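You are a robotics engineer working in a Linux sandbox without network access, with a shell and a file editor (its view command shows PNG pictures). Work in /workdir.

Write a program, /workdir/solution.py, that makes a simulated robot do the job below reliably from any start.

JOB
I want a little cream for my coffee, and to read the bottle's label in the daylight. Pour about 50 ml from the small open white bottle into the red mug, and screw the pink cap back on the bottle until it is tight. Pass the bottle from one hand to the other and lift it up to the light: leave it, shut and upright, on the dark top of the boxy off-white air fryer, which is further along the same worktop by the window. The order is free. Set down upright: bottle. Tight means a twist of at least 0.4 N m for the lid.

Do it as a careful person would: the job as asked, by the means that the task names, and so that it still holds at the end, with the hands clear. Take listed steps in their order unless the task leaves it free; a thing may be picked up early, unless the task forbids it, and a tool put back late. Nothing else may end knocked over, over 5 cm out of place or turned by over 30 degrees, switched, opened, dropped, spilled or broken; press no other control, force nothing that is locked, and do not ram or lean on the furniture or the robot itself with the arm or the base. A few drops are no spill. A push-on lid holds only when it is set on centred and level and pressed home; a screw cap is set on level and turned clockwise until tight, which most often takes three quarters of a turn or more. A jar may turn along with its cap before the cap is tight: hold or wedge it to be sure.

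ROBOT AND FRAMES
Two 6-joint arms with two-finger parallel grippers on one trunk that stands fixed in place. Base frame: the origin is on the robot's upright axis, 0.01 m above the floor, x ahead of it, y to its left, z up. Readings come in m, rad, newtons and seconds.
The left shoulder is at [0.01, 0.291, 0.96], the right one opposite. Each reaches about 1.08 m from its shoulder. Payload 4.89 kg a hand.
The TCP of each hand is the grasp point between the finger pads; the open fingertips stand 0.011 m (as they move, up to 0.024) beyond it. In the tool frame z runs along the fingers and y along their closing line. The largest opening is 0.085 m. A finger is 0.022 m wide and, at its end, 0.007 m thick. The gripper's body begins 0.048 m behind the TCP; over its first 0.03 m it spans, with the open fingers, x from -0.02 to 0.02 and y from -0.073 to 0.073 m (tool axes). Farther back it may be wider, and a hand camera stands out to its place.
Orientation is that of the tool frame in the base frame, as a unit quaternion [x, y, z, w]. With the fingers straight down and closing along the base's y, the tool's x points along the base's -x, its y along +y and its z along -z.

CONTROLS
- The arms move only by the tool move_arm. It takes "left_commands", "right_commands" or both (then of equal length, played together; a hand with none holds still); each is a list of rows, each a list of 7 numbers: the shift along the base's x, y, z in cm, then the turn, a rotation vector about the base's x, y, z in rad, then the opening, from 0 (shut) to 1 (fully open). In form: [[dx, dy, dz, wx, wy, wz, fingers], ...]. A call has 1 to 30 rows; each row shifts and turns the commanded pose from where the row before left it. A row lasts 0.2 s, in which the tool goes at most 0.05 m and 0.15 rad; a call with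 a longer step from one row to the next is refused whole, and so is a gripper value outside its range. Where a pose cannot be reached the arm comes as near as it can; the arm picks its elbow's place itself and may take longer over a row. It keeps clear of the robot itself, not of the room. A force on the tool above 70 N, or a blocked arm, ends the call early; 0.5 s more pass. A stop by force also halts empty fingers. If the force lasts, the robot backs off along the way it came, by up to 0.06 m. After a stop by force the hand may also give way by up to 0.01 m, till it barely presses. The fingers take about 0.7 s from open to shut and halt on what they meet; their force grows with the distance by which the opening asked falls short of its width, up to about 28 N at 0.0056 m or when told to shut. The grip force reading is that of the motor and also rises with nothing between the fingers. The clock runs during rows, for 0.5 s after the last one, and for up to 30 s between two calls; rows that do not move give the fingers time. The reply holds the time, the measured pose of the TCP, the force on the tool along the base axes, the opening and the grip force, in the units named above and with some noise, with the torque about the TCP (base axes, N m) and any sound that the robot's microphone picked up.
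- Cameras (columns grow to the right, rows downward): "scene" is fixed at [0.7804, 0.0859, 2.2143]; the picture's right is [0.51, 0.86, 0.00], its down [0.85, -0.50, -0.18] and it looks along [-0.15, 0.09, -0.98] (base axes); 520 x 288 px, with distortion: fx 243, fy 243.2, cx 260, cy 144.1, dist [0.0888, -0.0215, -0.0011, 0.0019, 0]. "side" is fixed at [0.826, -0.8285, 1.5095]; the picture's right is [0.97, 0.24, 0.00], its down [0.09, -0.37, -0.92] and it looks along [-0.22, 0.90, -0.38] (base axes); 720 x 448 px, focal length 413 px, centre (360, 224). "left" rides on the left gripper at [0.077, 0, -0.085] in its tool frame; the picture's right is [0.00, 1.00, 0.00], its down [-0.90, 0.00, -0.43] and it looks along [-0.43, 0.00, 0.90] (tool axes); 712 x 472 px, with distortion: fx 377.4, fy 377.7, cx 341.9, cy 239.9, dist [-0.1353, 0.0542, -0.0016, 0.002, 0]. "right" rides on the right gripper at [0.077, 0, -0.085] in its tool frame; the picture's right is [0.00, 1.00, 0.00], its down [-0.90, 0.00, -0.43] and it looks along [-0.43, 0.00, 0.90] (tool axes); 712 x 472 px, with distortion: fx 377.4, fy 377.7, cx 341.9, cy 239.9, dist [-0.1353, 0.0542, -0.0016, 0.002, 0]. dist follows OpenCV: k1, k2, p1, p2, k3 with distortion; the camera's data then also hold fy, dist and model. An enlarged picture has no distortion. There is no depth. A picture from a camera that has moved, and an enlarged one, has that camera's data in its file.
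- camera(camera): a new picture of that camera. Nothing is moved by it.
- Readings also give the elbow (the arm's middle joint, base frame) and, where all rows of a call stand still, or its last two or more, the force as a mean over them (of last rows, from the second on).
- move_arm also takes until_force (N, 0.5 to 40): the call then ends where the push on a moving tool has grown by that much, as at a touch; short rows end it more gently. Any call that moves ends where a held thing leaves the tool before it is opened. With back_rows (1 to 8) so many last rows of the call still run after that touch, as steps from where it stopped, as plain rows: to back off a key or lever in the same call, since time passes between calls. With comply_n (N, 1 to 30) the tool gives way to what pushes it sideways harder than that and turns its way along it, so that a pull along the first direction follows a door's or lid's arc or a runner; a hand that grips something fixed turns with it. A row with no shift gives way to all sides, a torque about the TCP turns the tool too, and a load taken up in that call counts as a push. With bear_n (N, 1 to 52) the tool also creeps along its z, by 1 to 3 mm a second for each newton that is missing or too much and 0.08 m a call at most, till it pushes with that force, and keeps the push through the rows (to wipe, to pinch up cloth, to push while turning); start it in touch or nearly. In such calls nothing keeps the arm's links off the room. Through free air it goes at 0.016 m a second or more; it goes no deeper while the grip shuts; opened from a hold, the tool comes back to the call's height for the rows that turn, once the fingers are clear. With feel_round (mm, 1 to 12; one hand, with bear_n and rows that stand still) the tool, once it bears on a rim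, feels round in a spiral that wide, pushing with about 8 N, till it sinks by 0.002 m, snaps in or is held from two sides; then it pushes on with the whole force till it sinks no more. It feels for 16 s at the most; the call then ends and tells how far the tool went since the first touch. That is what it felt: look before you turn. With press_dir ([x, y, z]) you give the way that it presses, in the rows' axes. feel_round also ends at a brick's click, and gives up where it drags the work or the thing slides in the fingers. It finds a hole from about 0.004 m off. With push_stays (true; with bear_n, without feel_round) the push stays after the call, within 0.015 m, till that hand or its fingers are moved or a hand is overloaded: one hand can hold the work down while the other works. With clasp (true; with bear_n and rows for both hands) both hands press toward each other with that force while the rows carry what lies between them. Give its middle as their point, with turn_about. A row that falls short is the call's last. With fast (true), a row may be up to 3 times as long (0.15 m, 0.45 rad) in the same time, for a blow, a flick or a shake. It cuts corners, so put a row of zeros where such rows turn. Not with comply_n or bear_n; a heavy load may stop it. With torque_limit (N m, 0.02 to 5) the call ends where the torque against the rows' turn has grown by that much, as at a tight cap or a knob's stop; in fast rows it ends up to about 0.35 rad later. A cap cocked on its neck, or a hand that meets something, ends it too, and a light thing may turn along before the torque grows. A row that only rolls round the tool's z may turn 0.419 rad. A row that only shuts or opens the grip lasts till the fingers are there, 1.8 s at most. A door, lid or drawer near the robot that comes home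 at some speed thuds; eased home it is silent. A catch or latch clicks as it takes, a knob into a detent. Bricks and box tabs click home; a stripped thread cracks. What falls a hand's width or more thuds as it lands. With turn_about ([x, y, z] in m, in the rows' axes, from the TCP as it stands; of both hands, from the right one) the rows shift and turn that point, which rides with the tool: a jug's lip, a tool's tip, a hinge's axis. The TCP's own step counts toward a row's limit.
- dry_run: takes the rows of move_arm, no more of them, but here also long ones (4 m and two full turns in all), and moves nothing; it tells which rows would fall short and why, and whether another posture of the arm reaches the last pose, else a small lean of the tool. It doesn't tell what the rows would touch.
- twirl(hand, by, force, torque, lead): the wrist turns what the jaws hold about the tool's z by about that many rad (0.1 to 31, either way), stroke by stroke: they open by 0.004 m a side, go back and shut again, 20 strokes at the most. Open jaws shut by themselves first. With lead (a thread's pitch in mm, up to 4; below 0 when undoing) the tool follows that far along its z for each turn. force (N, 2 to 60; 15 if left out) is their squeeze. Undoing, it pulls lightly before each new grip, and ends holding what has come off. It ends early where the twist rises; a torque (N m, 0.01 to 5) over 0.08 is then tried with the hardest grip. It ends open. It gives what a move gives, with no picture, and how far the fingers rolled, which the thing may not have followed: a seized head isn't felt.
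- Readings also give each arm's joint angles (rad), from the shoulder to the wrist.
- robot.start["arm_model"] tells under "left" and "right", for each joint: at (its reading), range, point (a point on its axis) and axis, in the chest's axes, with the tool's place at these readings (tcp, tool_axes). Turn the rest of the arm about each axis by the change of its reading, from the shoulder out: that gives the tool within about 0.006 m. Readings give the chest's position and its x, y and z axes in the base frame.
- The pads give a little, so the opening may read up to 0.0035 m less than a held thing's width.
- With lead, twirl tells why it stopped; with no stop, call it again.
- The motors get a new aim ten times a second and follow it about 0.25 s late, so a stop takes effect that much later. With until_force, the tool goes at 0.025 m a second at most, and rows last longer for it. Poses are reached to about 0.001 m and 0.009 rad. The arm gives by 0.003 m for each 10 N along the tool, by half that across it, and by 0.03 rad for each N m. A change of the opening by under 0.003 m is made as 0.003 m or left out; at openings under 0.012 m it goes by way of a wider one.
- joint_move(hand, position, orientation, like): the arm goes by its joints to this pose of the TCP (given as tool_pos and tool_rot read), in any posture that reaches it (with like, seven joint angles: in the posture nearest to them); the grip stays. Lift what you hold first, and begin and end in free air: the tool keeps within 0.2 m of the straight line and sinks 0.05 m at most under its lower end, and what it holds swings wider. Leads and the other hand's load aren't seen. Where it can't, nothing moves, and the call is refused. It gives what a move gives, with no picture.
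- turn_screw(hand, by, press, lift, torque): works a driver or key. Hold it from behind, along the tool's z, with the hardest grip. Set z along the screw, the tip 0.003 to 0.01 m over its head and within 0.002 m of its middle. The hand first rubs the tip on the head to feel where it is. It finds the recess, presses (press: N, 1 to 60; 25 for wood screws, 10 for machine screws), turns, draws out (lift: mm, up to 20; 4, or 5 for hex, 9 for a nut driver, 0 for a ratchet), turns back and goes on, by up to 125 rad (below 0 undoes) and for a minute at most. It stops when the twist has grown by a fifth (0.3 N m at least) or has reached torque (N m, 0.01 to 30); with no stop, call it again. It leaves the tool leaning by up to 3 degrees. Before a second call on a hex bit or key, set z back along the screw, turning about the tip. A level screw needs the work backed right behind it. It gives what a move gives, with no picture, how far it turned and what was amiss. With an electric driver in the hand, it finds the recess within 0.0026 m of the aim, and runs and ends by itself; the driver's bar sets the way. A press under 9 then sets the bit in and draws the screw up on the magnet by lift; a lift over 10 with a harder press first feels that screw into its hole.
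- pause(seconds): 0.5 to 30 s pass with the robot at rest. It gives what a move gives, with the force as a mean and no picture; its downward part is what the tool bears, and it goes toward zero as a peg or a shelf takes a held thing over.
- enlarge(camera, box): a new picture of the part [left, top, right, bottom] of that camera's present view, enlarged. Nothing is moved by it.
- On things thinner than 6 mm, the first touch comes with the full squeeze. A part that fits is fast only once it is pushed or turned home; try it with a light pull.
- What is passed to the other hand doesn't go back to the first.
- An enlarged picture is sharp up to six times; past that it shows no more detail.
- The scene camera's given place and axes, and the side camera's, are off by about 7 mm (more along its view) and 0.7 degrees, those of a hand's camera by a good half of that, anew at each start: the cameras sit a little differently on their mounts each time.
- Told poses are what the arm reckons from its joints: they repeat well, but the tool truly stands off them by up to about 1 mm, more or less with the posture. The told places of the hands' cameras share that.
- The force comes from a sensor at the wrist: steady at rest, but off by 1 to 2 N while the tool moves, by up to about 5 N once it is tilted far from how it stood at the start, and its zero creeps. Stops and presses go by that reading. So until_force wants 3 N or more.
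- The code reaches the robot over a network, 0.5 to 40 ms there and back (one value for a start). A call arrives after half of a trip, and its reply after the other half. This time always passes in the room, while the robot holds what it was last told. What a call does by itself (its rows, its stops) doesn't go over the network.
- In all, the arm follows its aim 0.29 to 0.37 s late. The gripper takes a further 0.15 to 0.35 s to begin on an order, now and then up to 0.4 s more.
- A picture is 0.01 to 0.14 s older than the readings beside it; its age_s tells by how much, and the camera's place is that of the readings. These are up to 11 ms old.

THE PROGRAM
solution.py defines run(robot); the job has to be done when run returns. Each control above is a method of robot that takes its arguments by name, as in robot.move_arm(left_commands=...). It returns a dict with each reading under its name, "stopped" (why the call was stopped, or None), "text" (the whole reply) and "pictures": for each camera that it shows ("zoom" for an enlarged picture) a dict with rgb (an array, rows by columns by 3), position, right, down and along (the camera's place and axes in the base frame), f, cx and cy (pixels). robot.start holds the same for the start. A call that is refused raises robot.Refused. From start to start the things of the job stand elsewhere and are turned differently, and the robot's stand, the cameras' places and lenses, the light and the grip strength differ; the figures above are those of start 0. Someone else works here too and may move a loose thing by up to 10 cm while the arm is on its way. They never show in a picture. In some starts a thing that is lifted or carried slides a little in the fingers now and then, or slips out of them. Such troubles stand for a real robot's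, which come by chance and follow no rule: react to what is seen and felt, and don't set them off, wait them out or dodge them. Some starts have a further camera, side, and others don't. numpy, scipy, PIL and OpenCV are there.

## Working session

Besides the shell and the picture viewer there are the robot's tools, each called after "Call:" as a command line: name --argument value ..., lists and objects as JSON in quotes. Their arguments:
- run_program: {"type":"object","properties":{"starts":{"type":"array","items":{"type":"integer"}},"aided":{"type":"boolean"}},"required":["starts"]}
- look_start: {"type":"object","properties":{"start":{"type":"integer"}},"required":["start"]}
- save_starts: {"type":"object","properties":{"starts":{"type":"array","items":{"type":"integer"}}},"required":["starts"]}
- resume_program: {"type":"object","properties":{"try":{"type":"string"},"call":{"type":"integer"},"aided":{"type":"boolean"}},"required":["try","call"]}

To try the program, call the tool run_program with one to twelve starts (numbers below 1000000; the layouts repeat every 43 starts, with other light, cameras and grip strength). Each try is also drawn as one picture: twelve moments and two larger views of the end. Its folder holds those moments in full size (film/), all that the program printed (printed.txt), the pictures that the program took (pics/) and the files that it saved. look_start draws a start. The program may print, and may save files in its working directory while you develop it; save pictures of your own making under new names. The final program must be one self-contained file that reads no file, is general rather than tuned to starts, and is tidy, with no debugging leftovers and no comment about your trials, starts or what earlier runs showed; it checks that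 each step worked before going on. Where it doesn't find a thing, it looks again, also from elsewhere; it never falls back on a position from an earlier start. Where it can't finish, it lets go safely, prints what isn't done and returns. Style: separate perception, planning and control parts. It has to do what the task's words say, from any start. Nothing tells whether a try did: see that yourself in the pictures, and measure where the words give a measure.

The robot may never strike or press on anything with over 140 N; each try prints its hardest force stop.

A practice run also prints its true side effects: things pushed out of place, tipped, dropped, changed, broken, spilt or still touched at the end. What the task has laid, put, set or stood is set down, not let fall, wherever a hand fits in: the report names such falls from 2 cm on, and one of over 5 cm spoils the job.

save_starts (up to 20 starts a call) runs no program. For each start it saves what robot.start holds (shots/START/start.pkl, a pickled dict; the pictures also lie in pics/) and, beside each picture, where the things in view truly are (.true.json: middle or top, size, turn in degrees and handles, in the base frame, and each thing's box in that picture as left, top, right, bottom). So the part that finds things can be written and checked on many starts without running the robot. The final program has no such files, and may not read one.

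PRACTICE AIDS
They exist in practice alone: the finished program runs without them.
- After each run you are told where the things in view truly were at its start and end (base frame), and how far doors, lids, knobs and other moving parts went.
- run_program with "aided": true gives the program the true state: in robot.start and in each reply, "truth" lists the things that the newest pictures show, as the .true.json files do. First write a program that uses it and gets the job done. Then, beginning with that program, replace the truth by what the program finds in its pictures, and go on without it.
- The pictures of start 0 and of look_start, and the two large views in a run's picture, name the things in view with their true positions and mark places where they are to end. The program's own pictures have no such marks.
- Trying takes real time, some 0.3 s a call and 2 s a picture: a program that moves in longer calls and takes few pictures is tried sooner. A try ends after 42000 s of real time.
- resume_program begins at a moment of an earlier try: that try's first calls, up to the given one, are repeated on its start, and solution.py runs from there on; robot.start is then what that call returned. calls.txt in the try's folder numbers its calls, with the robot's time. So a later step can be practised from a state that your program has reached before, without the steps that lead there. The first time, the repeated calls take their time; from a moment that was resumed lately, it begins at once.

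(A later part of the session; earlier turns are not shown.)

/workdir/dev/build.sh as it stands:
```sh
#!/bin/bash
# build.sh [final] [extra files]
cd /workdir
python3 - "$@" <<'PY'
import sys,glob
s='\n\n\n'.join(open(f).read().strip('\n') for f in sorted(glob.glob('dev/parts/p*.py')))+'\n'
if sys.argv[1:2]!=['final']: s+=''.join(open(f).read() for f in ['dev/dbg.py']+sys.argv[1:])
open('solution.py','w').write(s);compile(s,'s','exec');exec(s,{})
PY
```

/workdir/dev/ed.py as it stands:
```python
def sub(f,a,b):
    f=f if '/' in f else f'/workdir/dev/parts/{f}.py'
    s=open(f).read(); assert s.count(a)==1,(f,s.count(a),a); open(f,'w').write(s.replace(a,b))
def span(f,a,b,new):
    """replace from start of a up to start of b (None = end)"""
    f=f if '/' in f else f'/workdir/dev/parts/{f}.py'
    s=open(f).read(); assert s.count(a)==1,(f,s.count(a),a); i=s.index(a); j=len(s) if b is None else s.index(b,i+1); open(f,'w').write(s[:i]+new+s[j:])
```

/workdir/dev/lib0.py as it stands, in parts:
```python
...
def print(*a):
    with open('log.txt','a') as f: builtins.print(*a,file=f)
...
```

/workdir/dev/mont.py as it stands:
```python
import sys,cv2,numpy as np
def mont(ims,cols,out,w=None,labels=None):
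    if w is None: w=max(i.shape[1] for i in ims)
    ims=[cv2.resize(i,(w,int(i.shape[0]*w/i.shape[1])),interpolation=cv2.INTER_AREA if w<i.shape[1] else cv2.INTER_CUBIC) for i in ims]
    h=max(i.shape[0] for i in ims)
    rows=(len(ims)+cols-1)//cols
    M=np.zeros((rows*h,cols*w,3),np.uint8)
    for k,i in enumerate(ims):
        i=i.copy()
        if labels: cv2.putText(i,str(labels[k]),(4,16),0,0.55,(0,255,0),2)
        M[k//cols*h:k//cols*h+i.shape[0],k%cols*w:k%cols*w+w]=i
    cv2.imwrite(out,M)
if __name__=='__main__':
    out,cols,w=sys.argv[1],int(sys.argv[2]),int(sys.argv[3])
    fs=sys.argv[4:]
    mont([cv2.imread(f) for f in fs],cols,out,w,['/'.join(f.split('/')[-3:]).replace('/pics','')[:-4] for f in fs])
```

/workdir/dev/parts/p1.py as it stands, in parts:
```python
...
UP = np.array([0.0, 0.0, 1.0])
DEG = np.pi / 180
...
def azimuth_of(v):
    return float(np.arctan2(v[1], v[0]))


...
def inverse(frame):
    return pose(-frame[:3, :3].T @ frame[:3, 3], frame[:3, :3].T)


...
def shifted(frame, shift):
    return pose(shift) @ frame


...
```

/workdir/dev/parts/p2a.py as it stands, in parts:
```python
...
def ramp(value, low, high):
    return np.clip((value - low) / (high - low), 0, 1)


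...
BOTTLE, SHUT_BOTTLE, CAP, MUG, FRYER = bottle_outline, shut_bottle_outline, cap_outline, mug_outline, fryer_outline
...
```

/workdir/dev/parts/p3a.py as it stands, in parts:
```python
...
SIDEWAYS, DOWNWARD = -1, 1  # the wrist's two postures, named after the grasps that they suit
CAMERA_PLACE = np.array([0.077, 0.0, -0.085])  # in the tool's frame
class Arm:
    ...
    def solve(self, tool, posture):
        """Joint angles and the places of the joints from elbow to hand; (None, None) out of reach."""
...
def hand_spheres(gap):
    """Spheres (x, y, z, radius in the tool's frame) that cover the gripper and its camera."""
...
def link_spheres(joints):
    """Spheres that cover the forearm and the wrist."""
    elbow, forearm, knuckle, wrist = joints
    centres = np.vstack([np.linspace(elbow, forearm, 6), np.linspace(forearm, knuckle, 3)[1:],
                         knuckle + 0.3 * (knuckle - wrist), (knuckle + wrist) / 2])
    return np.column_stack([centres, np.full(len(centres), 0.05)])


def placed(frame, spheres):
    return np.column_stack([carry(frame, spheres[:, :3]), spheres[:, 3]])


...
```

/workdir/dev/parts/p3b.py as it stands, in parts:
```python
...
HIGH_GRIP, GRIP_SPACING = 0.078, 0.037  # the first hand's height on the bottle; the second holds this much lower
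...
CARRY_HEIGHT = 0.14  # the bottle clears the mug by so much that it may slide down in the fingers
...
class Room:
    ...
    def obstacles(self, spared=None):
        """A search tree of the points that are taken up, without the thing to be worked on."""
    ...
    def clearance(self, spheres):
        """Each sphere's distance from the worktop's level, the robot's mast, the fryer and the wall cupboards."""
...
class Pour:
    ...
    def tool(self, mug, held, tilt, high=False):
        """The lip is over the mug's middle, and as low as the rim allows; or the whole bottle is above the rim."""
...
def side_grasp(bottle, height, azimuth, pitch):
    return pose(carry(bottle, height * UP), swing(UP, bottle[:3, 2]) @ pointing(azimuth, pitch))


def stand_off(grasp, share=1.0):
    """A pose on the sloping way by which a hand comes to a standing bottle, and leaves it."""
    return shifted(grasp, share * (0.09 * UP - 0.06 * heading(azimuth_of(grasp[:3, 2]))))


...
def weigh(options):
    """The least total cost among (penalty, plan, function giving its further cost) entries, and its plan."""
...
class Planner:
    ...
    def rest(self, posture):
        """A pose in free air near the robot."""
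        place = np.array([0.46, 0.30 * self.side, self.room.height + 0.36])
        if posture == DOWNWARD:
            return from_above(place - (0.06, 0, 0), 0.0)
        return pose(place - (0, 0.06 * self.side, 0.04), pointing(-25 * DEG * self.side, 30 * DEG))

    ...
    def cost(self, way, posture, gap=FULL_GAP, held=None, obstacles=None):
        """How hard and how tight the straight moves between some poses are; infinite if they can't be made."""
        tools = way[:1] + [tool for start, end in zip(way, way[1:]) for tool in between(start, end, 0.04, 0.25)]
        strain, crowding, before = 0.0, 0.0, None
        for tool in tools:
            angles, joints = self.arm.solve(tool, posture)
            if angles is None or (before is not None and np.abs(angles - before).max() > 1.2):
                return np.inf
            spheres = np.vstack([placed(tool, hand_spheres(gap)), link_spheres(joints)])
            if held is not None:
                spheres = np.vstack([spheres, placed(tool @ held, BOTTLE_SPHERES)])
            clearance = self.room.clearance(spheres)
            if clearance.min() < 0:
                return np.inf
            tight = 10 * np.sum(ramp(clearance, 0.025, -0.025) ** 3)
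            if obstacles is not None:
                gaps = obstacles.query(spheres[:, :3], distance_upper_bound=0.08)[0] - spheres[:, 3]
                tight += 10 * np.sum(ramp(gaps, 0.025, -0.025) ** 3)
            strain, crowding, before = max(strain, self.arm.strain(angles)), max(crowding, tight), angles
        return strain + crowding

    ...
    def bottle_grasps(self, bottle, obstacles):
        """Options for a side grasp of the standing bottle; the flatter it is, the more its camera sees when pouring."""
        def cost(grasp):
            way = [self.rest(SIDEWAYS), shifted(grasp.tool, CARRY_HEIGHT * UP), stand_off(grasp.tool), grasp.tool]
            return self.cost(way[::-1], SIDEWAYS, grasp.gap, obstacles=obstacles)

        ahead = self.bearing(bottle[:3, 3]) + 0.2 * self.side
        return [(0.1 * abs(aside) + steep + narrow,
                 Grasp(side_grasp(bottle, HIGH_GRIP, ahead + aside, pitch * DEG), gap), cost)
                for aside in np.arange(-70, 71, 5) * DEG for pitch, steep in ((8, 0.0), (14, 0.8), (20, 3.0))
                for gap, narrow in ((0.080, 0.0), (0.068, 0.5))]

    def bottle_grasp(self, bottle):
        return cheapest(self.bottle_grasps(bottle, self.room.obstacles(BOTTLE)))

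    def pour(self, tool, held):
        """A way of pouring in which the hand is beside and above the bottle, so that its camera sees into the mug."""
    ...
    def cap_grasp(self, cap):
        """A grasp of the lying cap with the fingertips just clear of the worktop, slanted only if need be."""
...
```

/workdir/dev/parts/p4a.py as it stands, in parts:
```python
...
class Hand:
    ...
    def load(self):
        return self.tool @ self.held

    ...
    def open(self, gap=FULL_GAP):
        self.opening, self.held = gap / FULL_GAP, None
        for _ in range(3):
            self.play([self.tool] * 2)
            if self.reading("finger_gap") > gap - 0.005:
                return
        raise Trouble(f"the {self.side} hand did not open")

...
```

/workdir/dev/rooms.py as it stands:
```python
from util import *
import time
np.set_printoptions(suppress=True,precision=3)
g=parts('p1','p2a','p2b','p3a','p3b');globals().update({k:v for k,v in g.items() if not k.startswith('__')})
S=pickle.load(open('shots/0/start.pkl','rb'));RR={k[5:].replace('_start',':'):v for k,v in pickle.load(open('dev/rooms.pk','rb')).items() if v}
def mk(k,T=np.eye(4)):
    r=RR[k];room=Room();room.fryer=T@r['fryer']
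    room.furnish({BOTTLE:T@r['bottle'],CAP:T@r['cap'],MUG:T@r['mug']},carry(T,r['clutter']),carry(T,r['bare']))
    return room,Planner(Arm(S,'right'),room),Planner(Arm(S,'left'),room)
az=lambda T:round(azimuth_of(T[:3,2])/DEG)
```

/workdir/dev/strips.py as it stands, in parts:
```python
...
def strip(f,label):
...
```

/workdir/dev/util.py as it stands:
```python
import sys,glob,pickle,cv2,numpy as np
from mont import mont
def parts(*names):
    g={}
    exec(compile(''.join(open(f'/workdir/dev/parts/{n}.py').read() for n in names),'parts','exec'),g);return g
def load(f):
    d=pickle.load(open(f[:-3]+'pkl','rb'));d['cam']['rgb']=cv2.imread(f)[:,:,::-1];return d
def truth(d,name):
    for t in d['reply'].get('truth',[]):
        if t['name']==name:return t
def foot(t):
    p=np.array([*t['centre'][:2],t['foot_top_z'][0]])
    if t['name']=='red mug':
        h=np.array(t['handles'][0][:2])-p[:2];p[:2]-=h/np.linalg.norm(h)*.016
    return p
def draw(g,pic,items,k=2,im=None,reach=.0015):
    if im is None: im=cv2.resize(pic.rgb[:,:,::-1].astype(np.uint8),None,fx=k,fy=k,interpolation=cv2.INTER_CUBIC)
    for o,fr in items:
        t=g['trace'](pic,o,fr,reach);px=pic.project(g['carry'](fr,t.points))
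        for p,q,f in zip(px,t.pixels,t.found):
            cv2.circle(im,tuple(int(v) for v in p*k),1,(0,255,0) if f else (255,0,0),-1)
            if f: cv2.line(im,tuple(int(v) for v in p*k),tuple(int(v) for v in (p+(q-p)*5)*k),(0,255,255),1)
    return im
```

```bash
cd /workdir; OMP_NUM_THREADS=1 python3 dev/final_level.py runs/034_*; for r in runs/034_*; do echo $r jm $(grep -c joint_move $r/calls.txt) enl $(grep -c enlarge $r/calls.txt); done; ls runs/034_start904291/film; python3 dev/mont.py /tmp/b.png 2 640 $(ls runs/034_start904291/film/*.png | tail -2) $(ls runs/034_start427954/film/*.png | tail -2)
```

```text
034_start394417 0 0 0 0 0 0 0 0 0 2 7 12 25 33 39 43 45 48 48 49 49
034_start49016 0 1 1 1 1 1 1 1 2 2 1 10 24 33 35 42 47 55 52 52 53
034_start87705 0 1 1 1 1 0 0 0 0 1 0 11 24 34 34 43 46 50 53 53 53
034_start260451 0 0 0 0 0 0 0 0 0 0 11 7 22 34 36 40 41 49 46 46 46 51 49 50 55
034_start634200 2 2 1 2 1 1 1 1 2 2 0 20 25 30 35 41 49 54 54 54
034_start904291 0 0 0 0 0 0 0 0 0 0 14 8 27 24 33 42 43 46 51 52 52 53
034_start402411 0 0 0 0 0 0 0 0 0 0 12 15 24 36 35 43 46 52 54 53 54
034_start574628 0 0 0 0 0 0 0 0 0 0 0 13 24 29 41 44 46 48 51 54 54 55
034_start962297 0 0 0 0 0 0 0 0 0 0 - 5 16 24 44 33 33 34 46 42 43 45 49 45 46 45 49 47 48 49
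034_start427954 0 0 0 0 0 0 1 0 1 1 2 12 23 34 49 37 37 37 43 50 45 50 50
034_start51361 1 1 1 1 0 0 0 0 0 0 14 9 23 31 37 39 46 50 56 50 50
034_start945039 0 0 0 0 0 0 0 0 0 0 1 13 24 32 36 42 44 46 49 51 51 52
runs/034_start260451 jm 3 enl 4
runs/034_start394417 jm 3 enl 4
runs/034_start402411 jm 3 enl 4
runs/034_start427954 jm 3 enl 4
runs/034_start49016 jm 3 enl 4
runs/034_start51361 jm 5 enl 4
runs/034_start574628 jm 5 enl 4
runs/034_start634200 jm 3 enl 4
runs/034_start87705 jm 3 enl 4
runs/034_start904291 jm 3 enl 4
runs/034_start945039 jm 5 enl 4
runs/034_start962297 jm 3 enl 4
00_0s.png
01_18s.png
02_38s.png
03_60s.png
04_77s.png
05_95s.png
06_113s.png
07_134s.png
08_161s.png
09_200s.png
10_236s.png
11_273s.png
```

View /tmp/a.png

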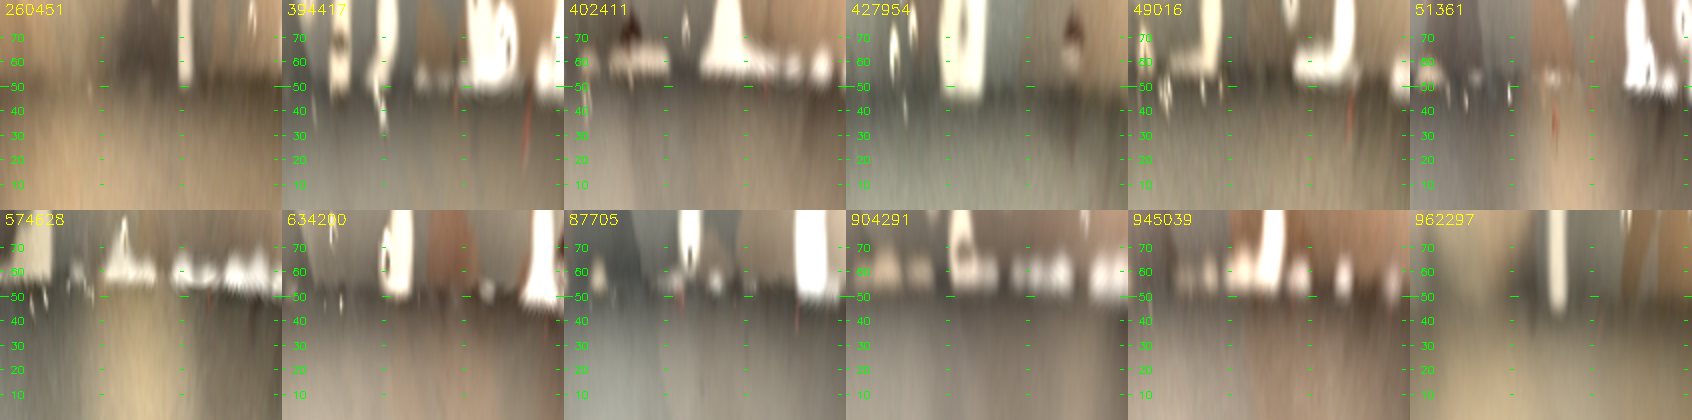

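View /tmp/b.png

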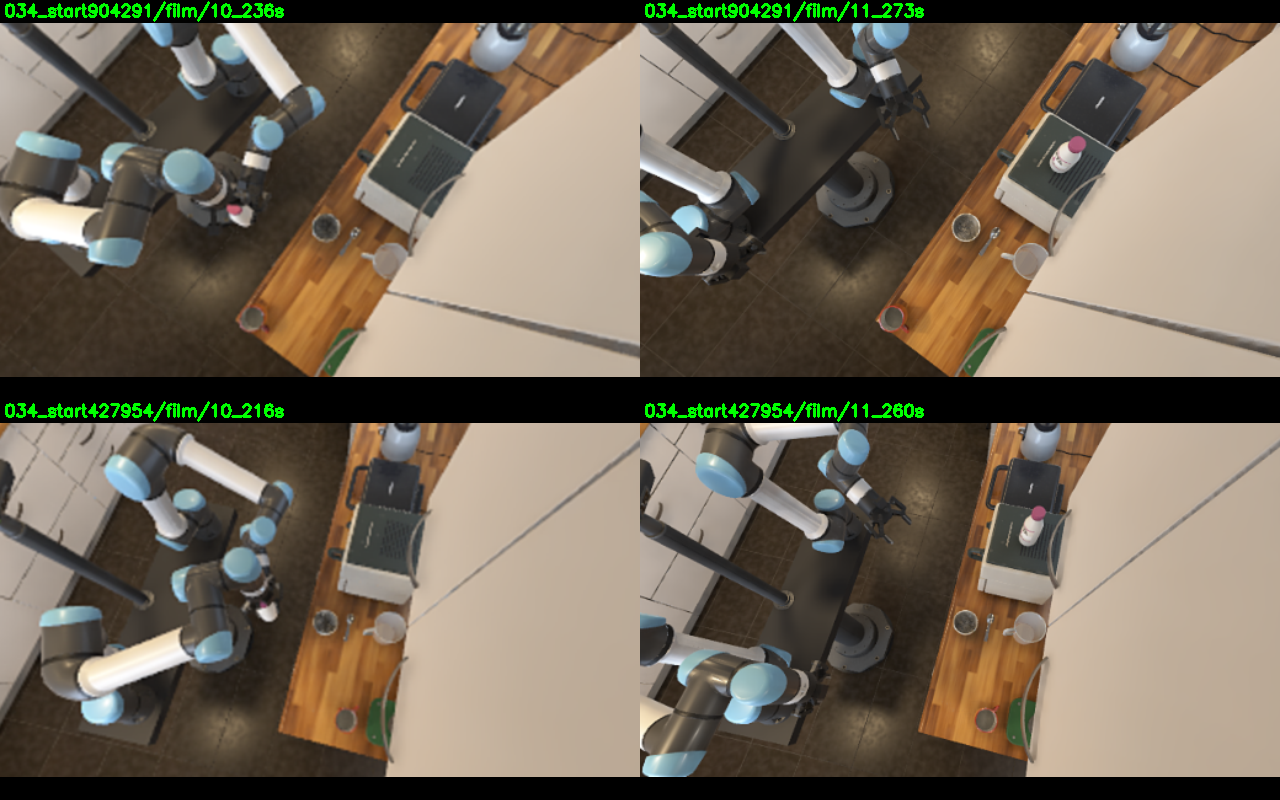

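```bash
cd /workdir && for s in 574628 51361 945039; do echo == $s; sed -n 16,48p runs/034_start$s/calls.txt | cut -c1-150; done; grep -E "STOP|TEXT|!!|touch|close_in|T red" runs/031_start340536/log.txt | cut -c1-160 | head -12
```

```text
== 574628
16 30.3 s camera
17 32.6 s move_arm
18 36.1 s move_arm
19 36.2 s camera
20 38.8 s move_arm
21 38.8 s camera
22 41.9 s move_arm
23 43.4 s move_arm
24 45.2 s move_arm
25 48.3 s move_arm
26 50.8 s move_arm
27 52.8 s joint_move
28 56.1 s move_arm
29 57.6 s move_arm
30 57.6 s camera
31 61.5 s move_arm
32 61.5 s camera
33 64.7 s move_arm
34 64.7 s camera
35 68.0 s move_arm
36 68.0 s camera
37 75.9 s move_arm
38 77.9 s joint_move
39 80.6 s move_arm
40 84.1 s move_arm
41 84.1 s camera
42 86.7 s move_arm
43 86.7 s camera
44 90.0 s move_arm
45 90.1 s camera
46 92.5 s move_arm
47 93.3 s move_arm
48 93.4 s camera
== 51361
16 29.0 s camera
17 31.2 s move_arm
18 34.6 s move_arm
19 34.6 s camera
20 37.3 s move_arm
21 37.3 s camera
22 40.1 s move_arm
23 41.3 s move_arm
24 43.1 s move_arm
25 46.2 s move_arm
26 48.7 s move_arm
27 50.6 s joint_move
28 53.8 s move_arm
29 55.2 s move_arm
30 55.2 s camera
31 59.1 s move_arm
32 59.1 s camera
33 62.1 s move_arm
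34 62.1 s camera
35 65.3 s move_arm
36 65.3 s camera
37 73.0 s move_arm
38 75.0 s joint_move
39 77.7 s move_arm
40 81.1 s move_arm
41 81.1 s camera
42 83.8 s move_arm
43 83.8 s camera
44 87.1 s move_arm
45 87.1 s camera
46 89.1 s move_arm
47 89.9 s move_arm
48 89.9 s camera
== 945039
16 30.2 s camera
17 31.9 s move_arm
18 34.8 s move_arm
19 34.8 s camera
20 37.4 s move_arm
21 37.4 s camera
22 40.8 s move_arm
23 40.8 s camera
24 43.2 s move_arm
25 44.3 s move_arm
26 44.3 s camera
27 46.4 s move_arm
28 46.5 s camera
29 48.3 s pause
30 48.3 s camera
31 49.9 s move_arm
32 51.8 s move_arm
33 54.5 s move_arm
34 56.9 s move_arm
35 59.0 s joint_move
36 62.2 s move_arm
37 64.1 s move_arm
38 64.1 s camera
39 68.1 s move_arm
40 68.1 s camera
41 71.2 s move_arm
42 71.2 s camera
43 74.6 s move_arm
44 74.6 s camera
45 81.8 s move_arm
46 83.8 s joint_move
47 86.5 s move_arm
48 89.4 s move_arm
[3|3.5]    T red mug [0.628, -0.327, 0.956] 0
[18|35.4] >> close_in
[23|41.2]    T red mug [0.627, -0.327, 0.956] 0
[23|41.2] close_in -> True
[118|147.4] >> close_in
[123|155.4] close_in -> True
[142|186.7]    touch stopped in row 19 
[143|188.2]    touch stopped in row 5 (
[176|231.9]    touch stopped in row 25 
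[177|233.1]    touch stopped in row 4 (
```

```bash
cd /workdir && ls runs/034_start574628/pics/*right.png | head -14; python3 dev/mont.py /tmp/b.png 3 600 runs/034_start574628/pics/0{21,43,45,48}_right.png runs/034_start574628/film/0[23]*.png; cat > dev/t_tmp.py <<'E'
from rooms import *
room,R,L=mk('031:340536');ob=room.obstacles(BOTTLE);o=R.bottle_grasps(room.things[BOTTLE],ob)
print(room.things[BOTTLE][:3,3],room.things[MUG][:3,3],azimuth_of(room.things[MUG][:3,0])/DEG)
for t,p,g in sorted([(p+c(g),p,g) for p,g,c in o],key=lambda e:e[0])[:12]:
    s=np.vstack([placed(g.tool,hand_spheres(g.gap)),link_spheres(R.arm.solve(g.tool,SIDEWAYS)[1])]);d=ob.query(s[:,:3])[0]-s[:,3]
    print(round(t,2),az(g.tool),round(-np.arcsin(g.tool[2,2])/DEG),g.gap,d.min().round(3),d.argmin(),room.clearance(s).min().round(3),R.arm.solve(g.tool,SIDEWAYS)[0])
E
python3 dev/t_tmp.py
```

```text
runs/034_start574628/pics/000_right.png
runs/034_start574628/pics/007_right.png
runs/034_start574628/pics/010_right.png
runs/034_start574628/pics/012_right.png
runs/034_start574628/pics/015_right.png
runs/034_start574628/pics/020_right.png
runs/034_start574628/pics/024_right.png
runs/034_start574628/pics/027_right.png
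runs/034_start574628/pics/039_right.png
runs/034_start574628/pics/042_right.png
runs/034_start574628/pics/044_right.png
runs/034_start574628/pics/047_right.png
runs/034_start574628/pics/054_right.png
runs/034_start574628/pics/056_right.png
[ 0.74  -0.282  0.91 ] [ 0.637 -0.314  0.91 ] -123.99999999999997
4.9 -55 14 0.068 0.001 3 0.043 [ 0.333  0.846  0.     1.04  -0.422 -2.773  0.703]
6.03 -50 14 0.068 -0.005 4 0.043 [ 0.322  0.759  0.     1.175 -0.233 -2.696  0.55 ]
6.04 -50 8 0.068 -0.004 4 0.034 [ 0.33   0.725  0.     1.275  0.058 -2.749  0.346]
6.22 -55 20 0.068 0.0 3 0.053 [ 0.322  0.868  0.     0.967 -0.642 -2.692  0.854]
6.22 -55 14 0.08 -0.005 3 0.043 [ 0.333  0.846  0.     1.04  -0.422 -2.773  0.703]
6.79 -55 8 0.068 0.001 3 0.034 [ 0.341  0.803  0.     1.148 -0.104 -2.838  0.465]
7.57 -55 20 0.08 -0.005 3 0.053 [ 0.322  0.868  0.     0.967 -0.642 -2.692  0.854]
7.59 -50 20 0.068 -0.004 3 0.053 [ 0.311  0.783  0.     1.096 -0.459 -2.626  0.697]
7.76 -45 8 0.068 -0.01 4 0.034 [ 0.315  0.662  0.     1.38   0.171 -2.652  0.267]
8.06 -55 8 0.08 -0.004 3 0.034 [ 0.341  0.803  0.     1.148 -0.104 -2.838  0.465]
8.08 -50 14 0.08 -0.009 3 0.043 [ 0.322  0.759  0.     1.175 -0.233 -2.696  0.55 ]
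8.11 -50 8 0.08 -0.01 3 0.034 [ 0.33   0.725  0.     1.275  0.058 -2.749  0.346][ WARN:0@0.010] global loadsave.cpp:275 findDecoder imread_('runs/034_start574628/pics/021_right.png'): can't open/read file: check file path/integrity
[ WARN:0@0.010] global loadsave.cpp:275 findDecoder imread_('runs/034_start574628/pics/043_right.png'): can't open/read file: check file path/integrity
[ WARN:0@0.010] global loadsave.cpp:275 findDecoder imread_('runs/034_start574628/pics/045_right.png'): can't open/read file: check file path/integrity
[ WARN:0@0.010] global loadsave.cpp:275 findDecoder imread_('runs/034_start574628/pics/048_right.png'): can't open/read file: check file path/integrity
Traceback (most recent call last):
  File "/workdir/dev/mont.py", line 16, in <module>
    mont([cv2.imread(f) for f in fs],cols,out,w,['/'.join(f.split('/')[-3:]).replace('/pics','')[:-4] for f in fs])
    ~~~~^^^^^^^^^^^^^^^^^^^^^^^^^^^^^^^^^^^^^^^^^^^^^^^^^^^^^^^^^^^^^^^^^^^^^^^^^^^^^^^^^^^^^^^^^^^^^^^^^^^^^^^^^^^
  File "/workdir/dev/mont.py", line 4, in mont
    ims=[cv2.resize(i,(w,int(i.shape[0]*w/i.shape[1])),interpolation=cv2.INTER_AREA if w<i.shape[1] else cv2.INTER_CUBIC) for i in ims]
                             ^^^^^^^
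AttributeError: 'NoneType' object has no attribute 'shape'
```

View /tmp/b.png

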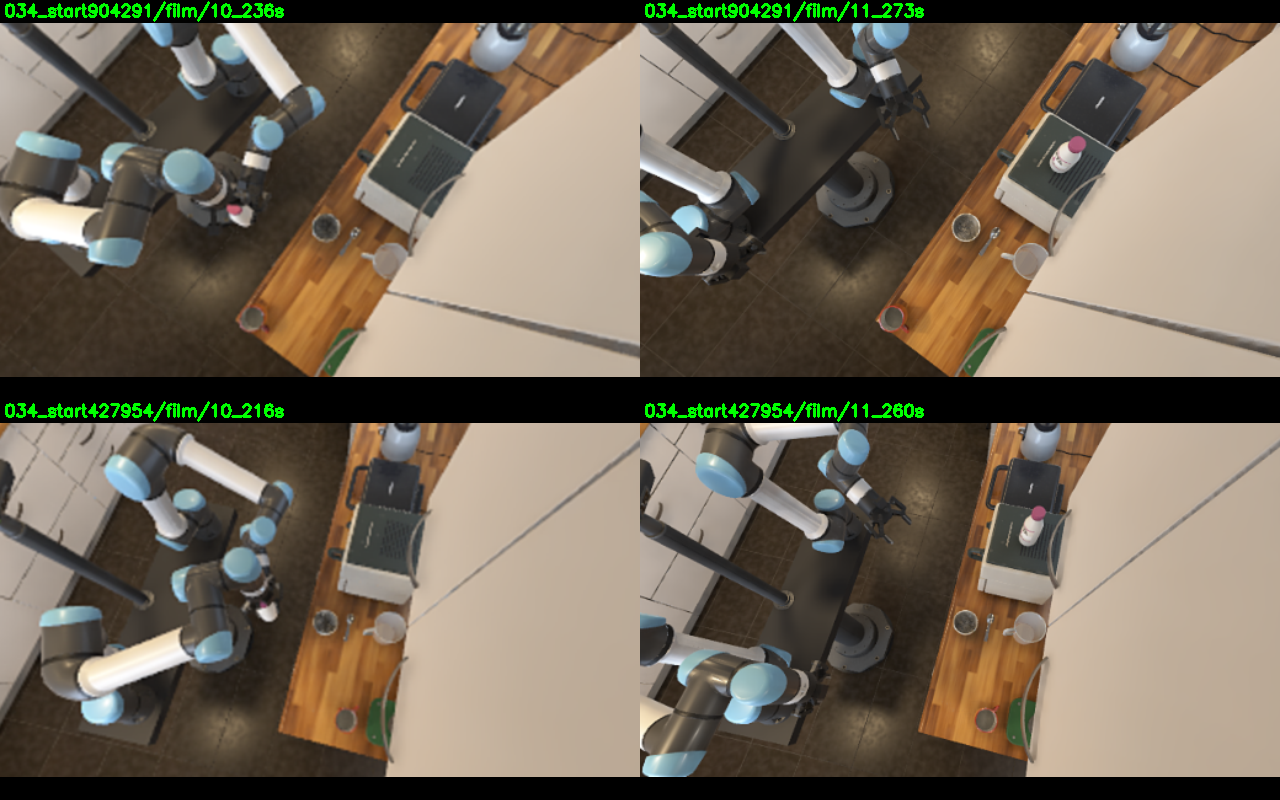

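```bash
cd /workdir && cat > dev/t_tmp2.py <<'E'
from rooms import *
import json
C=np.array([[0,-.90,-.43],[1,0,0],[0,-.43,.90]]);C=Rotation.from_matrix(C).as_matrix()
for run in sys.argv[1:]:
    print(run)
    for f in sorted(glob.glob(run+'/pics/*_right.png'))[5:18]:
        d=json.load(open(f[:-3]+'json'));A=np.column_stack([d['right'],d['down'],d['along']])@C.T;p=d['position']-A@CAMERA_PLACE
        if A[2,2]>-.4: print(' ',f[-13:-10],p,round(azimuth_of(A[:,2])/DEG,1),round(-np.arcsin(A[2,2])/DEG))
E
python3 dev/t_tmp2.py runs/034_start574628 runs/034_start51361 runs/031_start340536; ls -d runs/* | python3 -c "
import sys
print([l.strip() for l in sys.stdin if '_start' in l and l.split('start')[1].strip().isdigit() and int(l.split('start')[1])%43==19])"; R=runs/034_start574628; python3 dev/mont.py /tmp/b.png 3 600 $R/pics/015_right.png $R/pics/027_right.png $(ls $R/pics/*right.png | sed -n 15,16p) $R/film/0[24]*.png
```

```text
runs/034_start574628
  024 [ 0.706 -0.234  1.078] -55.1 14
  027 [ 0.719 -0.253  1.043] -55.1 14
  054 [ 0.705 -0.233  1.076] -55.0 14
  056 [ 0.719 -0.254  1.041] -55.0 14
  059 [ 0.739 -0.282  0.987] -55.0 14
  062 [ 0.738 -0.282  1.   ] -55.0 14
  064 [ 0.739 -0.283  1.017] -55.0 14
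  067 [ 0.739 -0.282  1.048] -55.3 14
runs/034_start51361
  024 [ 0.705 -0.233  1.072] -54.7 14
  027 [ 0.72  -0.252  1.034] -54.8 14
  054 [ 0.705 -0.233  1.073] -55.0 14
  056 [ 0.719 -0.253  1.034] -54.9 14
  059 [ 0.741 -0.282  0.98 ] -55.1 14
  062 [ 0.741 -0.282  0.992] -55.1 14
  064 [ 0.74  -0.281  1.011] -55.1 14
  067 [ 0.741 -0.282  1.039] -55.1 14
runs/031_start340536
  024 [ 0.706 -0.232  1.078] -54.6 14
  027 [ 0.72  -0.253  1.043] -54.6 14
  029 [ 0.74  -0.282  0.989] -55.3 14
  033 [ 0.74  -0.283  1.002] -55.2 14
  035 [ 0.739 -0.282  1.019] -55.2 15
  037 [ 0.74  -0.282  1.05 ] -55.2 14
  040 [ 0.74  -0.282  1.129] -55.2 14
['runs/011_start19', 'runs/012_start19', 'runs/013_start449', 'runs/014_start449', 'runs/031_start340536', 'runs/034_start51361', 'runs/034_start574628']
```

View /tmp/b.png

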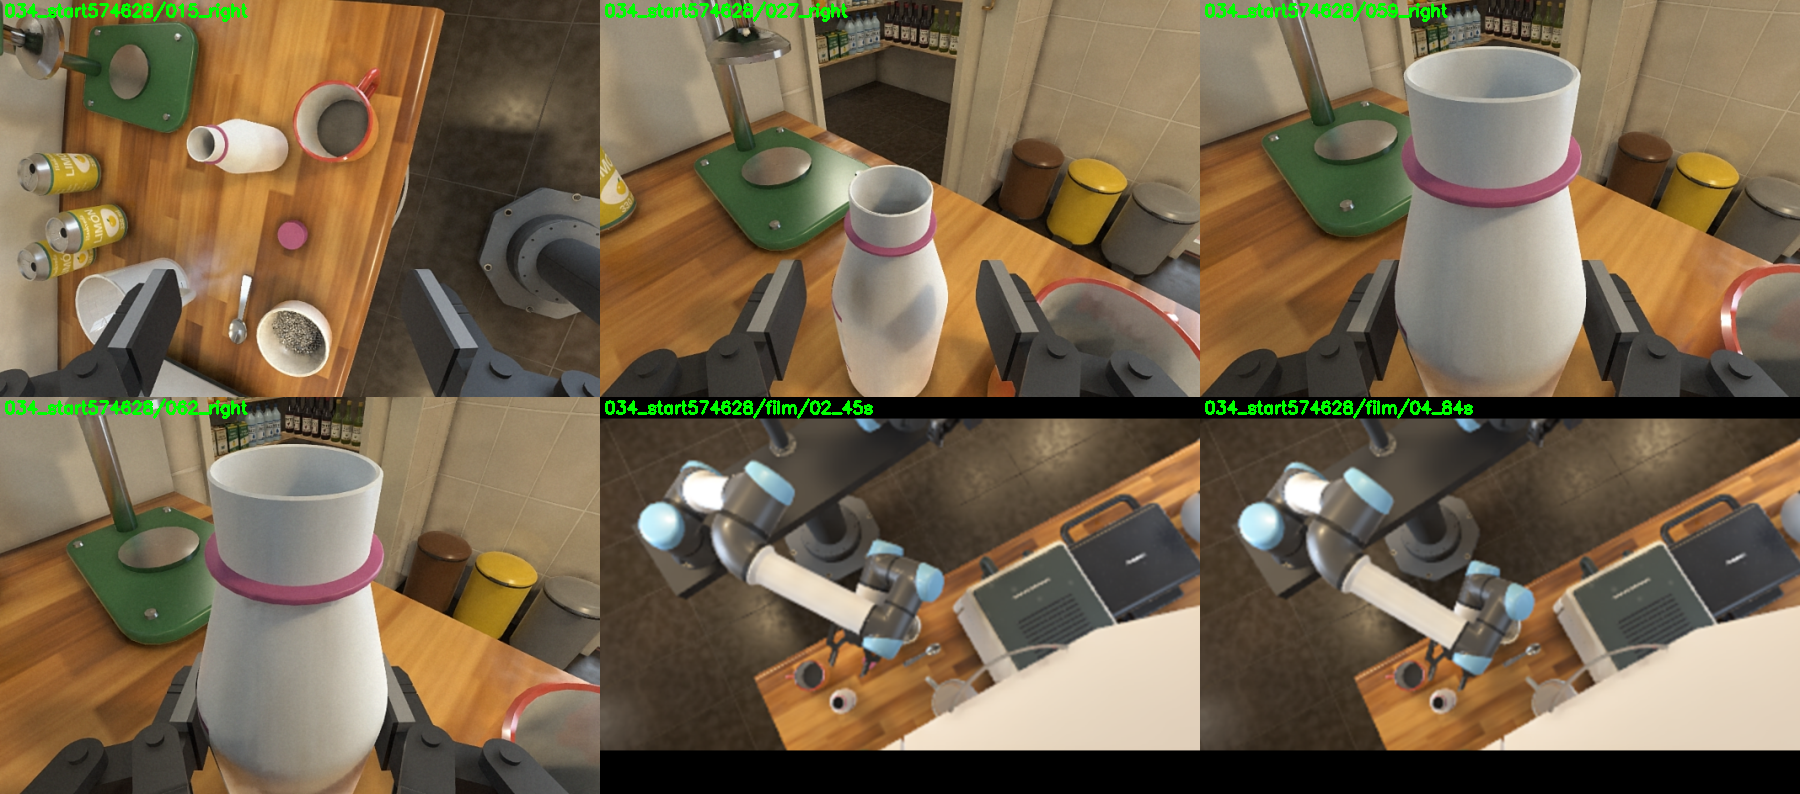

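```bash
cd /workdir && cat > dev/t_tmp.py <<'E'
from rooms import *
room,R,L=mk('031:340536');ob=room.obstacles(BOTTLE);b=room.things[BOTTLE]
for pitch in 8,11,14,17,20:
  for a in -55,-57.5,-60,-62.5,-65:
    t=side_grasp(b,HIGH_GRIP,a*DEG,pitch*DEG);way=[t,stand_off(t),shifted(t,CARRY_HEIGHT*UP),R.rest(SIDEWAYS)];q,j=R.arm.solve(t,SIDEWAYS)
    if q is None: print(pitch,a,None);continue
    s=np.vstack([placed(t,hand_spheres(.068)),link_spheres(j)]);d=ob.query(s[:,:3])[0]-s[:,3]
    print(pitch,a,[round(R.cost([u,v],SIDEWAYS,.068,obstacles=ob),1) for u,v in zip(way,way[1:])],'strain',round(R.cost(way,SIDEWAYS,.068),1),d.min().round(4),d.argmin(),q)
print()
for k in RR:
    room,R,L=mk(k);ob=room.obstacles(BOTTLE);c,g=weigh(R.bottle_grasps(room.things[BOTTLE],ob));s=placed(g.tool,hand_spheres(g.gap));d=ob.query(s[:,:3])[0]-s[:,3]
    if c>.5: print(k,int(k[4:])%43,round(c,1),az(g.tool),round(-np.arcsin(g.tool[2,2])/DEG),g.gap,d.min().round(3),d.argmin())
print(sorted(set(range(43))-{int(k[4:])%43 for k in RR}))
E
python3 dev/t_tmp.py
```

```text
8 -55 [np.float64(6.2), 3.8, 1.2] strain 3.8 0.0009 3 [ 0.341  0.803  0.     1.147 -0.105 -2.838  0.466]
8 -57.5 [np.float64(8.3), 5.4, 2.3] strain 5.4 0.0035 3 [ 0.345  0.851  0.     1.07  -0.217 -2.88   0.551]
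8 -60 [inf, inf, 3.8] strain inf -0.0032 17 [ 0.348  0.908  0.     0.98  -0.36  -2.918  0.665]
8 -62.5 [inf, inf, 5.4] strain inf -0.0104 17 [ 0.35   0.977  0.     0.874 -0.547 -2.951  0.818]
8 -65 None
11 -55 [np.float64(4.7), 2.3, 0.6] strain 2.3 0.001 3 [ 0.337  0.828  0.     1.088 -0.279 -2.809  0.597]
11 -57.5 [np.float64(5.3), 3.4, 1.4] strain 3.4 0.0035 3 [ 0.341  0.878  0.     1.009 -0.399 -2.846  0.693]
11 -60 [np.float64(7.8), 5.5, 2.4] strain 5.5 0.0051 16 [ 0.345  0.936  0.     0.92  -0.544 -2.88   0.812]
11 -62.5 [inf, inf, 4.1] strain inf -0.0007 16 [ 0.347  1.003  0.     0.821 -0.72  -2.909  0.96 ]
11 -65 [inf, inf, inf] strain inf -0.0046 16 [ 0.349  1.078  0.     0.713 -0.928 -2.931  1.14 ]
14 -55 [np.float64(3.5), 1.2, 0.2] strain 1.2 0.0008 3 [ 0.333  0.846  0.     1.04  -0.423 -2.774  0.704]
14 -57.5 [np.float64(3.4), 1.8, 0.6] strain 1.8 0.0033 3 [ 0.337  0.897  0.     0.962 -0.542 -2.808  0.802]
14 -60 [np.float64(7.5), 6.3, 1.4] strain 6.3 0.0059 3 [ 0.341  0.953  0.     0.877 -0.68  -2.837  0.918]
14 -62.5 [inf, inf, inf] strain inf 0.0083 3 [ 0.343  1.015  0.     0.786 -0.839 -2.862  1.053]
14 -65 [inf, inf, inf] strain inf 0.007 16 [ 0.345  1.082  0.     0.69  -1.018 -2.881  1.208]
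17 -55 [np.float64(2.8), 0.4, 0.1] strain 0.4 0.0004 3 [ 0.328  0.859  0.     1.    -0.542 -2.735  0.788]
17 -57.5 [np.float64(3.5), 1.8, 0.3] strain 1.8 0.0029 3 [ 0.332  0.909  0.     0.925 -0.656 -2.765  0.884]
17 -60 [inf, inf, 2.9] strain inf 0.0054 3 [ 0.335  0.963  0.     0.845 -0.784 -2.792  0.993]
17 -62.5 [inf, inf, inf] strain inf 0.008 3 [ 0.338  1.02   0.     0.761 -0.927 -2.814  1.116]
17 -65 [inf, inf, inf] strain inf 0.0103 3 [ 0.34   1.081  0.     0.673 -1.082 -2.83   1.251]
20 -55 [np.float64(2.6), 0.3, 0.0] strain 0.3 0.0002 3 [ 0.322  0.869  0.     0.966 -0.643 -2.692  0.855]
20 -57.5 [np.float64(5.0), 3.4, 1.6] strain 3.4 0.0026 3 [ 0.326  0.916  0.     0.895 -0.75  -2.72   0.947]
20 -60 [inf, inf, inf] strain inf 0.0051 3 [ 0.329  0.967  0.     0.819 -0.867 -2.744  1.049]
20 -62.5 [inf, inf, inf] strain inf 0.0077 3 [ 0.332  1.021  0.     0.74  -0.996 -2.764  1.16 ]
20 -65 [inf, inf, inf] strain inf 0.0101 3 [ 0.334  1.077  0.     0.658 -1.133 -2.778  1.278]

031:340536 19 4.9 -55 14 0.068 0.001 3
[17, 20, 21, 23, 24, 25, 26, 27, 28, 29, 31, 32, 33, 34, 35, 36]
```

```bash
cd /workdir && cat > dev/plans.py <<'E'
from rooms import *
from multiprocessing import Pool
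def one(k):
    room,R,L=mk(k);t=time.process_time();g=R.bottle_grasp(room.things[BOTTLE]);held=inverse(g.tool)@room.things.pop(BOTTLE)
    p=R.pour(shifted(g.tool,.14*UP),held);c=R.cap_grasp(room.things[CAP])
    return k,az(g.tool),round(-np.arcsin(g.tool[2,2])/DEG),g.gap,'pour',round(p.hand_azimuth/DEG),round(azimuth_of(p.toward)/DEG),'cap',round(azimuth_of(c[:3,0])/DEG),round(c[2,2],2)
with Pool(4) as P:
    for o in P.imap(one,RR): print(*o)
E
export OMP_NUM_THREADS=1; python3 dev/plans.py > /tmp/p0.txt
cat > /tmp/e.py <<'E'
import sys;sys.path.insert(0,'dev')
from ed import *
sub('p3b','tight += 10 * np.sum(ramp(gaps, 0.025, -0.025) ** 3)','tight += 10 * np.sum(ramp(gaps, 0.025, -0.025) ** 3) + 3 * ramp(gaps.min(), 0.004, 0.0)')
sub('p3b','for aside in np.arange(-70, 71, 5) * DEG for pitch','for aside in np.arange(-70, 71, 2.5) * DEG for pitch')
E
python3 /tmp/e.py; python3 dev/plans.py > /tmp/p1.txt; diff /tmp/p0.txt /tmp/p1.txt; R=runs/034_start945039; python3 dev/mont.py /tmp/b.png 4 450 $(ls $R/pics/*right.png | sed -n 9,12p)
```

```text
6c6
< 017:478 -6 8 0.08 pour -7 -62 cap -152 -1.0
---
> 017:478 -8 8 0.08 pour -7 -62 cap -152 -1.0
8,9c8,9
< 017:481 -1 8 0.08 pour -19 -74 cap -163 -1.0
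< 017:482 -29 8 0.08 pour -13 -68 cap -160 -1.0
---
> 017:481 -3 8 0.08 pour -19 -74 cap -163 -1.0
> 017:482 -26 8 0.08 pour -13 -68 cap -160 -1.0
12c12
< 019:476 -7 8 0.08 pour -8 -63 cap -158 -1.0
---
> 019:476 -4 8 0.08 pour -8 -63 cap -158 -1.0
14,15c14,15
< 019:478 -6 8 0.08 pour -7 -62 cap -152 -1.0
< 019:482 -29 8 0.08 pour -13 -68 cap -160 -1.0
---
> 019:478 -8 8 0.08 pour -7 -62 cap -152 -1.0
> 019:482 -26 8 0.08 pour -13 -68 cap -160 -1.0
23c23
< 028:511 -16 8 0.08 pour -11 -66 cap -155 -1.0
---
> 028:511 -18 8 0.08 pour -11 -66 cap -155 -1.0
25c25
< 028:513 -4 8 0.08 pour -5 -60 cap -150 -1.0
---
> 028:513 -1 8 0.08 pour -5 -60 cap -150 -1.0
29c29
< 028:519 -7 8 0.08 pour -8 -63 cap -158 -1.0
---
> 028:519 -4 8 0.08 pour -8 -63 cap -158 -1.0
42c42
< 031:340536 -55 14 0.068 pour -10 -65 cap -159 -1.0
---
> 031:340536 -57 14 0.068 pour -10 -65 cap -159 -1.0
47c47
< 031:95555 -29 8 0.08 pour -13 -68 cap -160 -1.0
---
> 031:95555 -26 8 0.08 pour -13 -68 cap -160 -1.0
```

View /tmp/b.png

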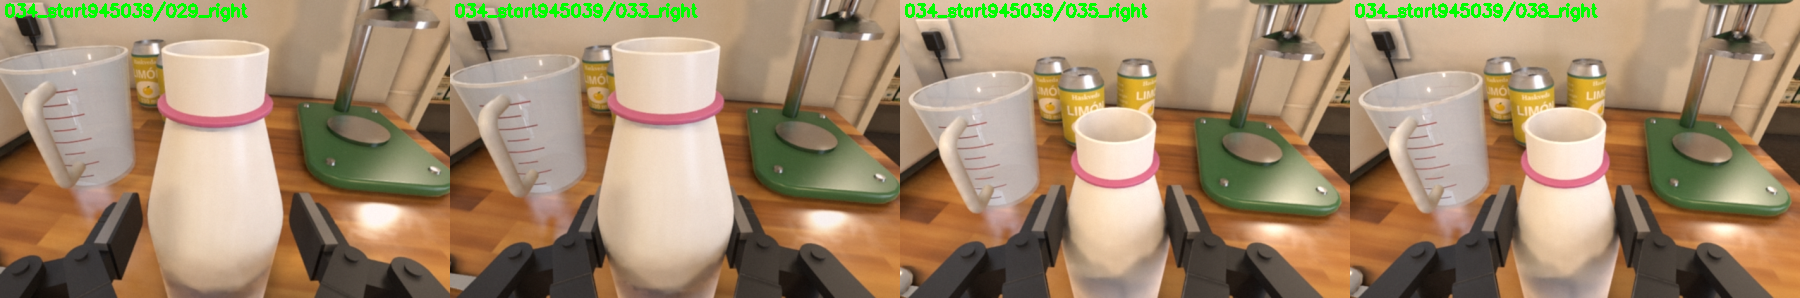

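```bash
cd /workdir && dev/build.sh final && cp -r dev/parts dev/bak/parts_035 && awk 'length>120' solution.py; python3 -c "
import random;random.seed(35)
print([random.randrange(500,23000)*43+l for l in (19,19,6,20,23,25,26,27,31,32,33,35)])"
```

```text
[794616, 494046, 207094, 501228, 238544, 424349, 629804, 376793, 820041, 108607, 762294, 407761]
```

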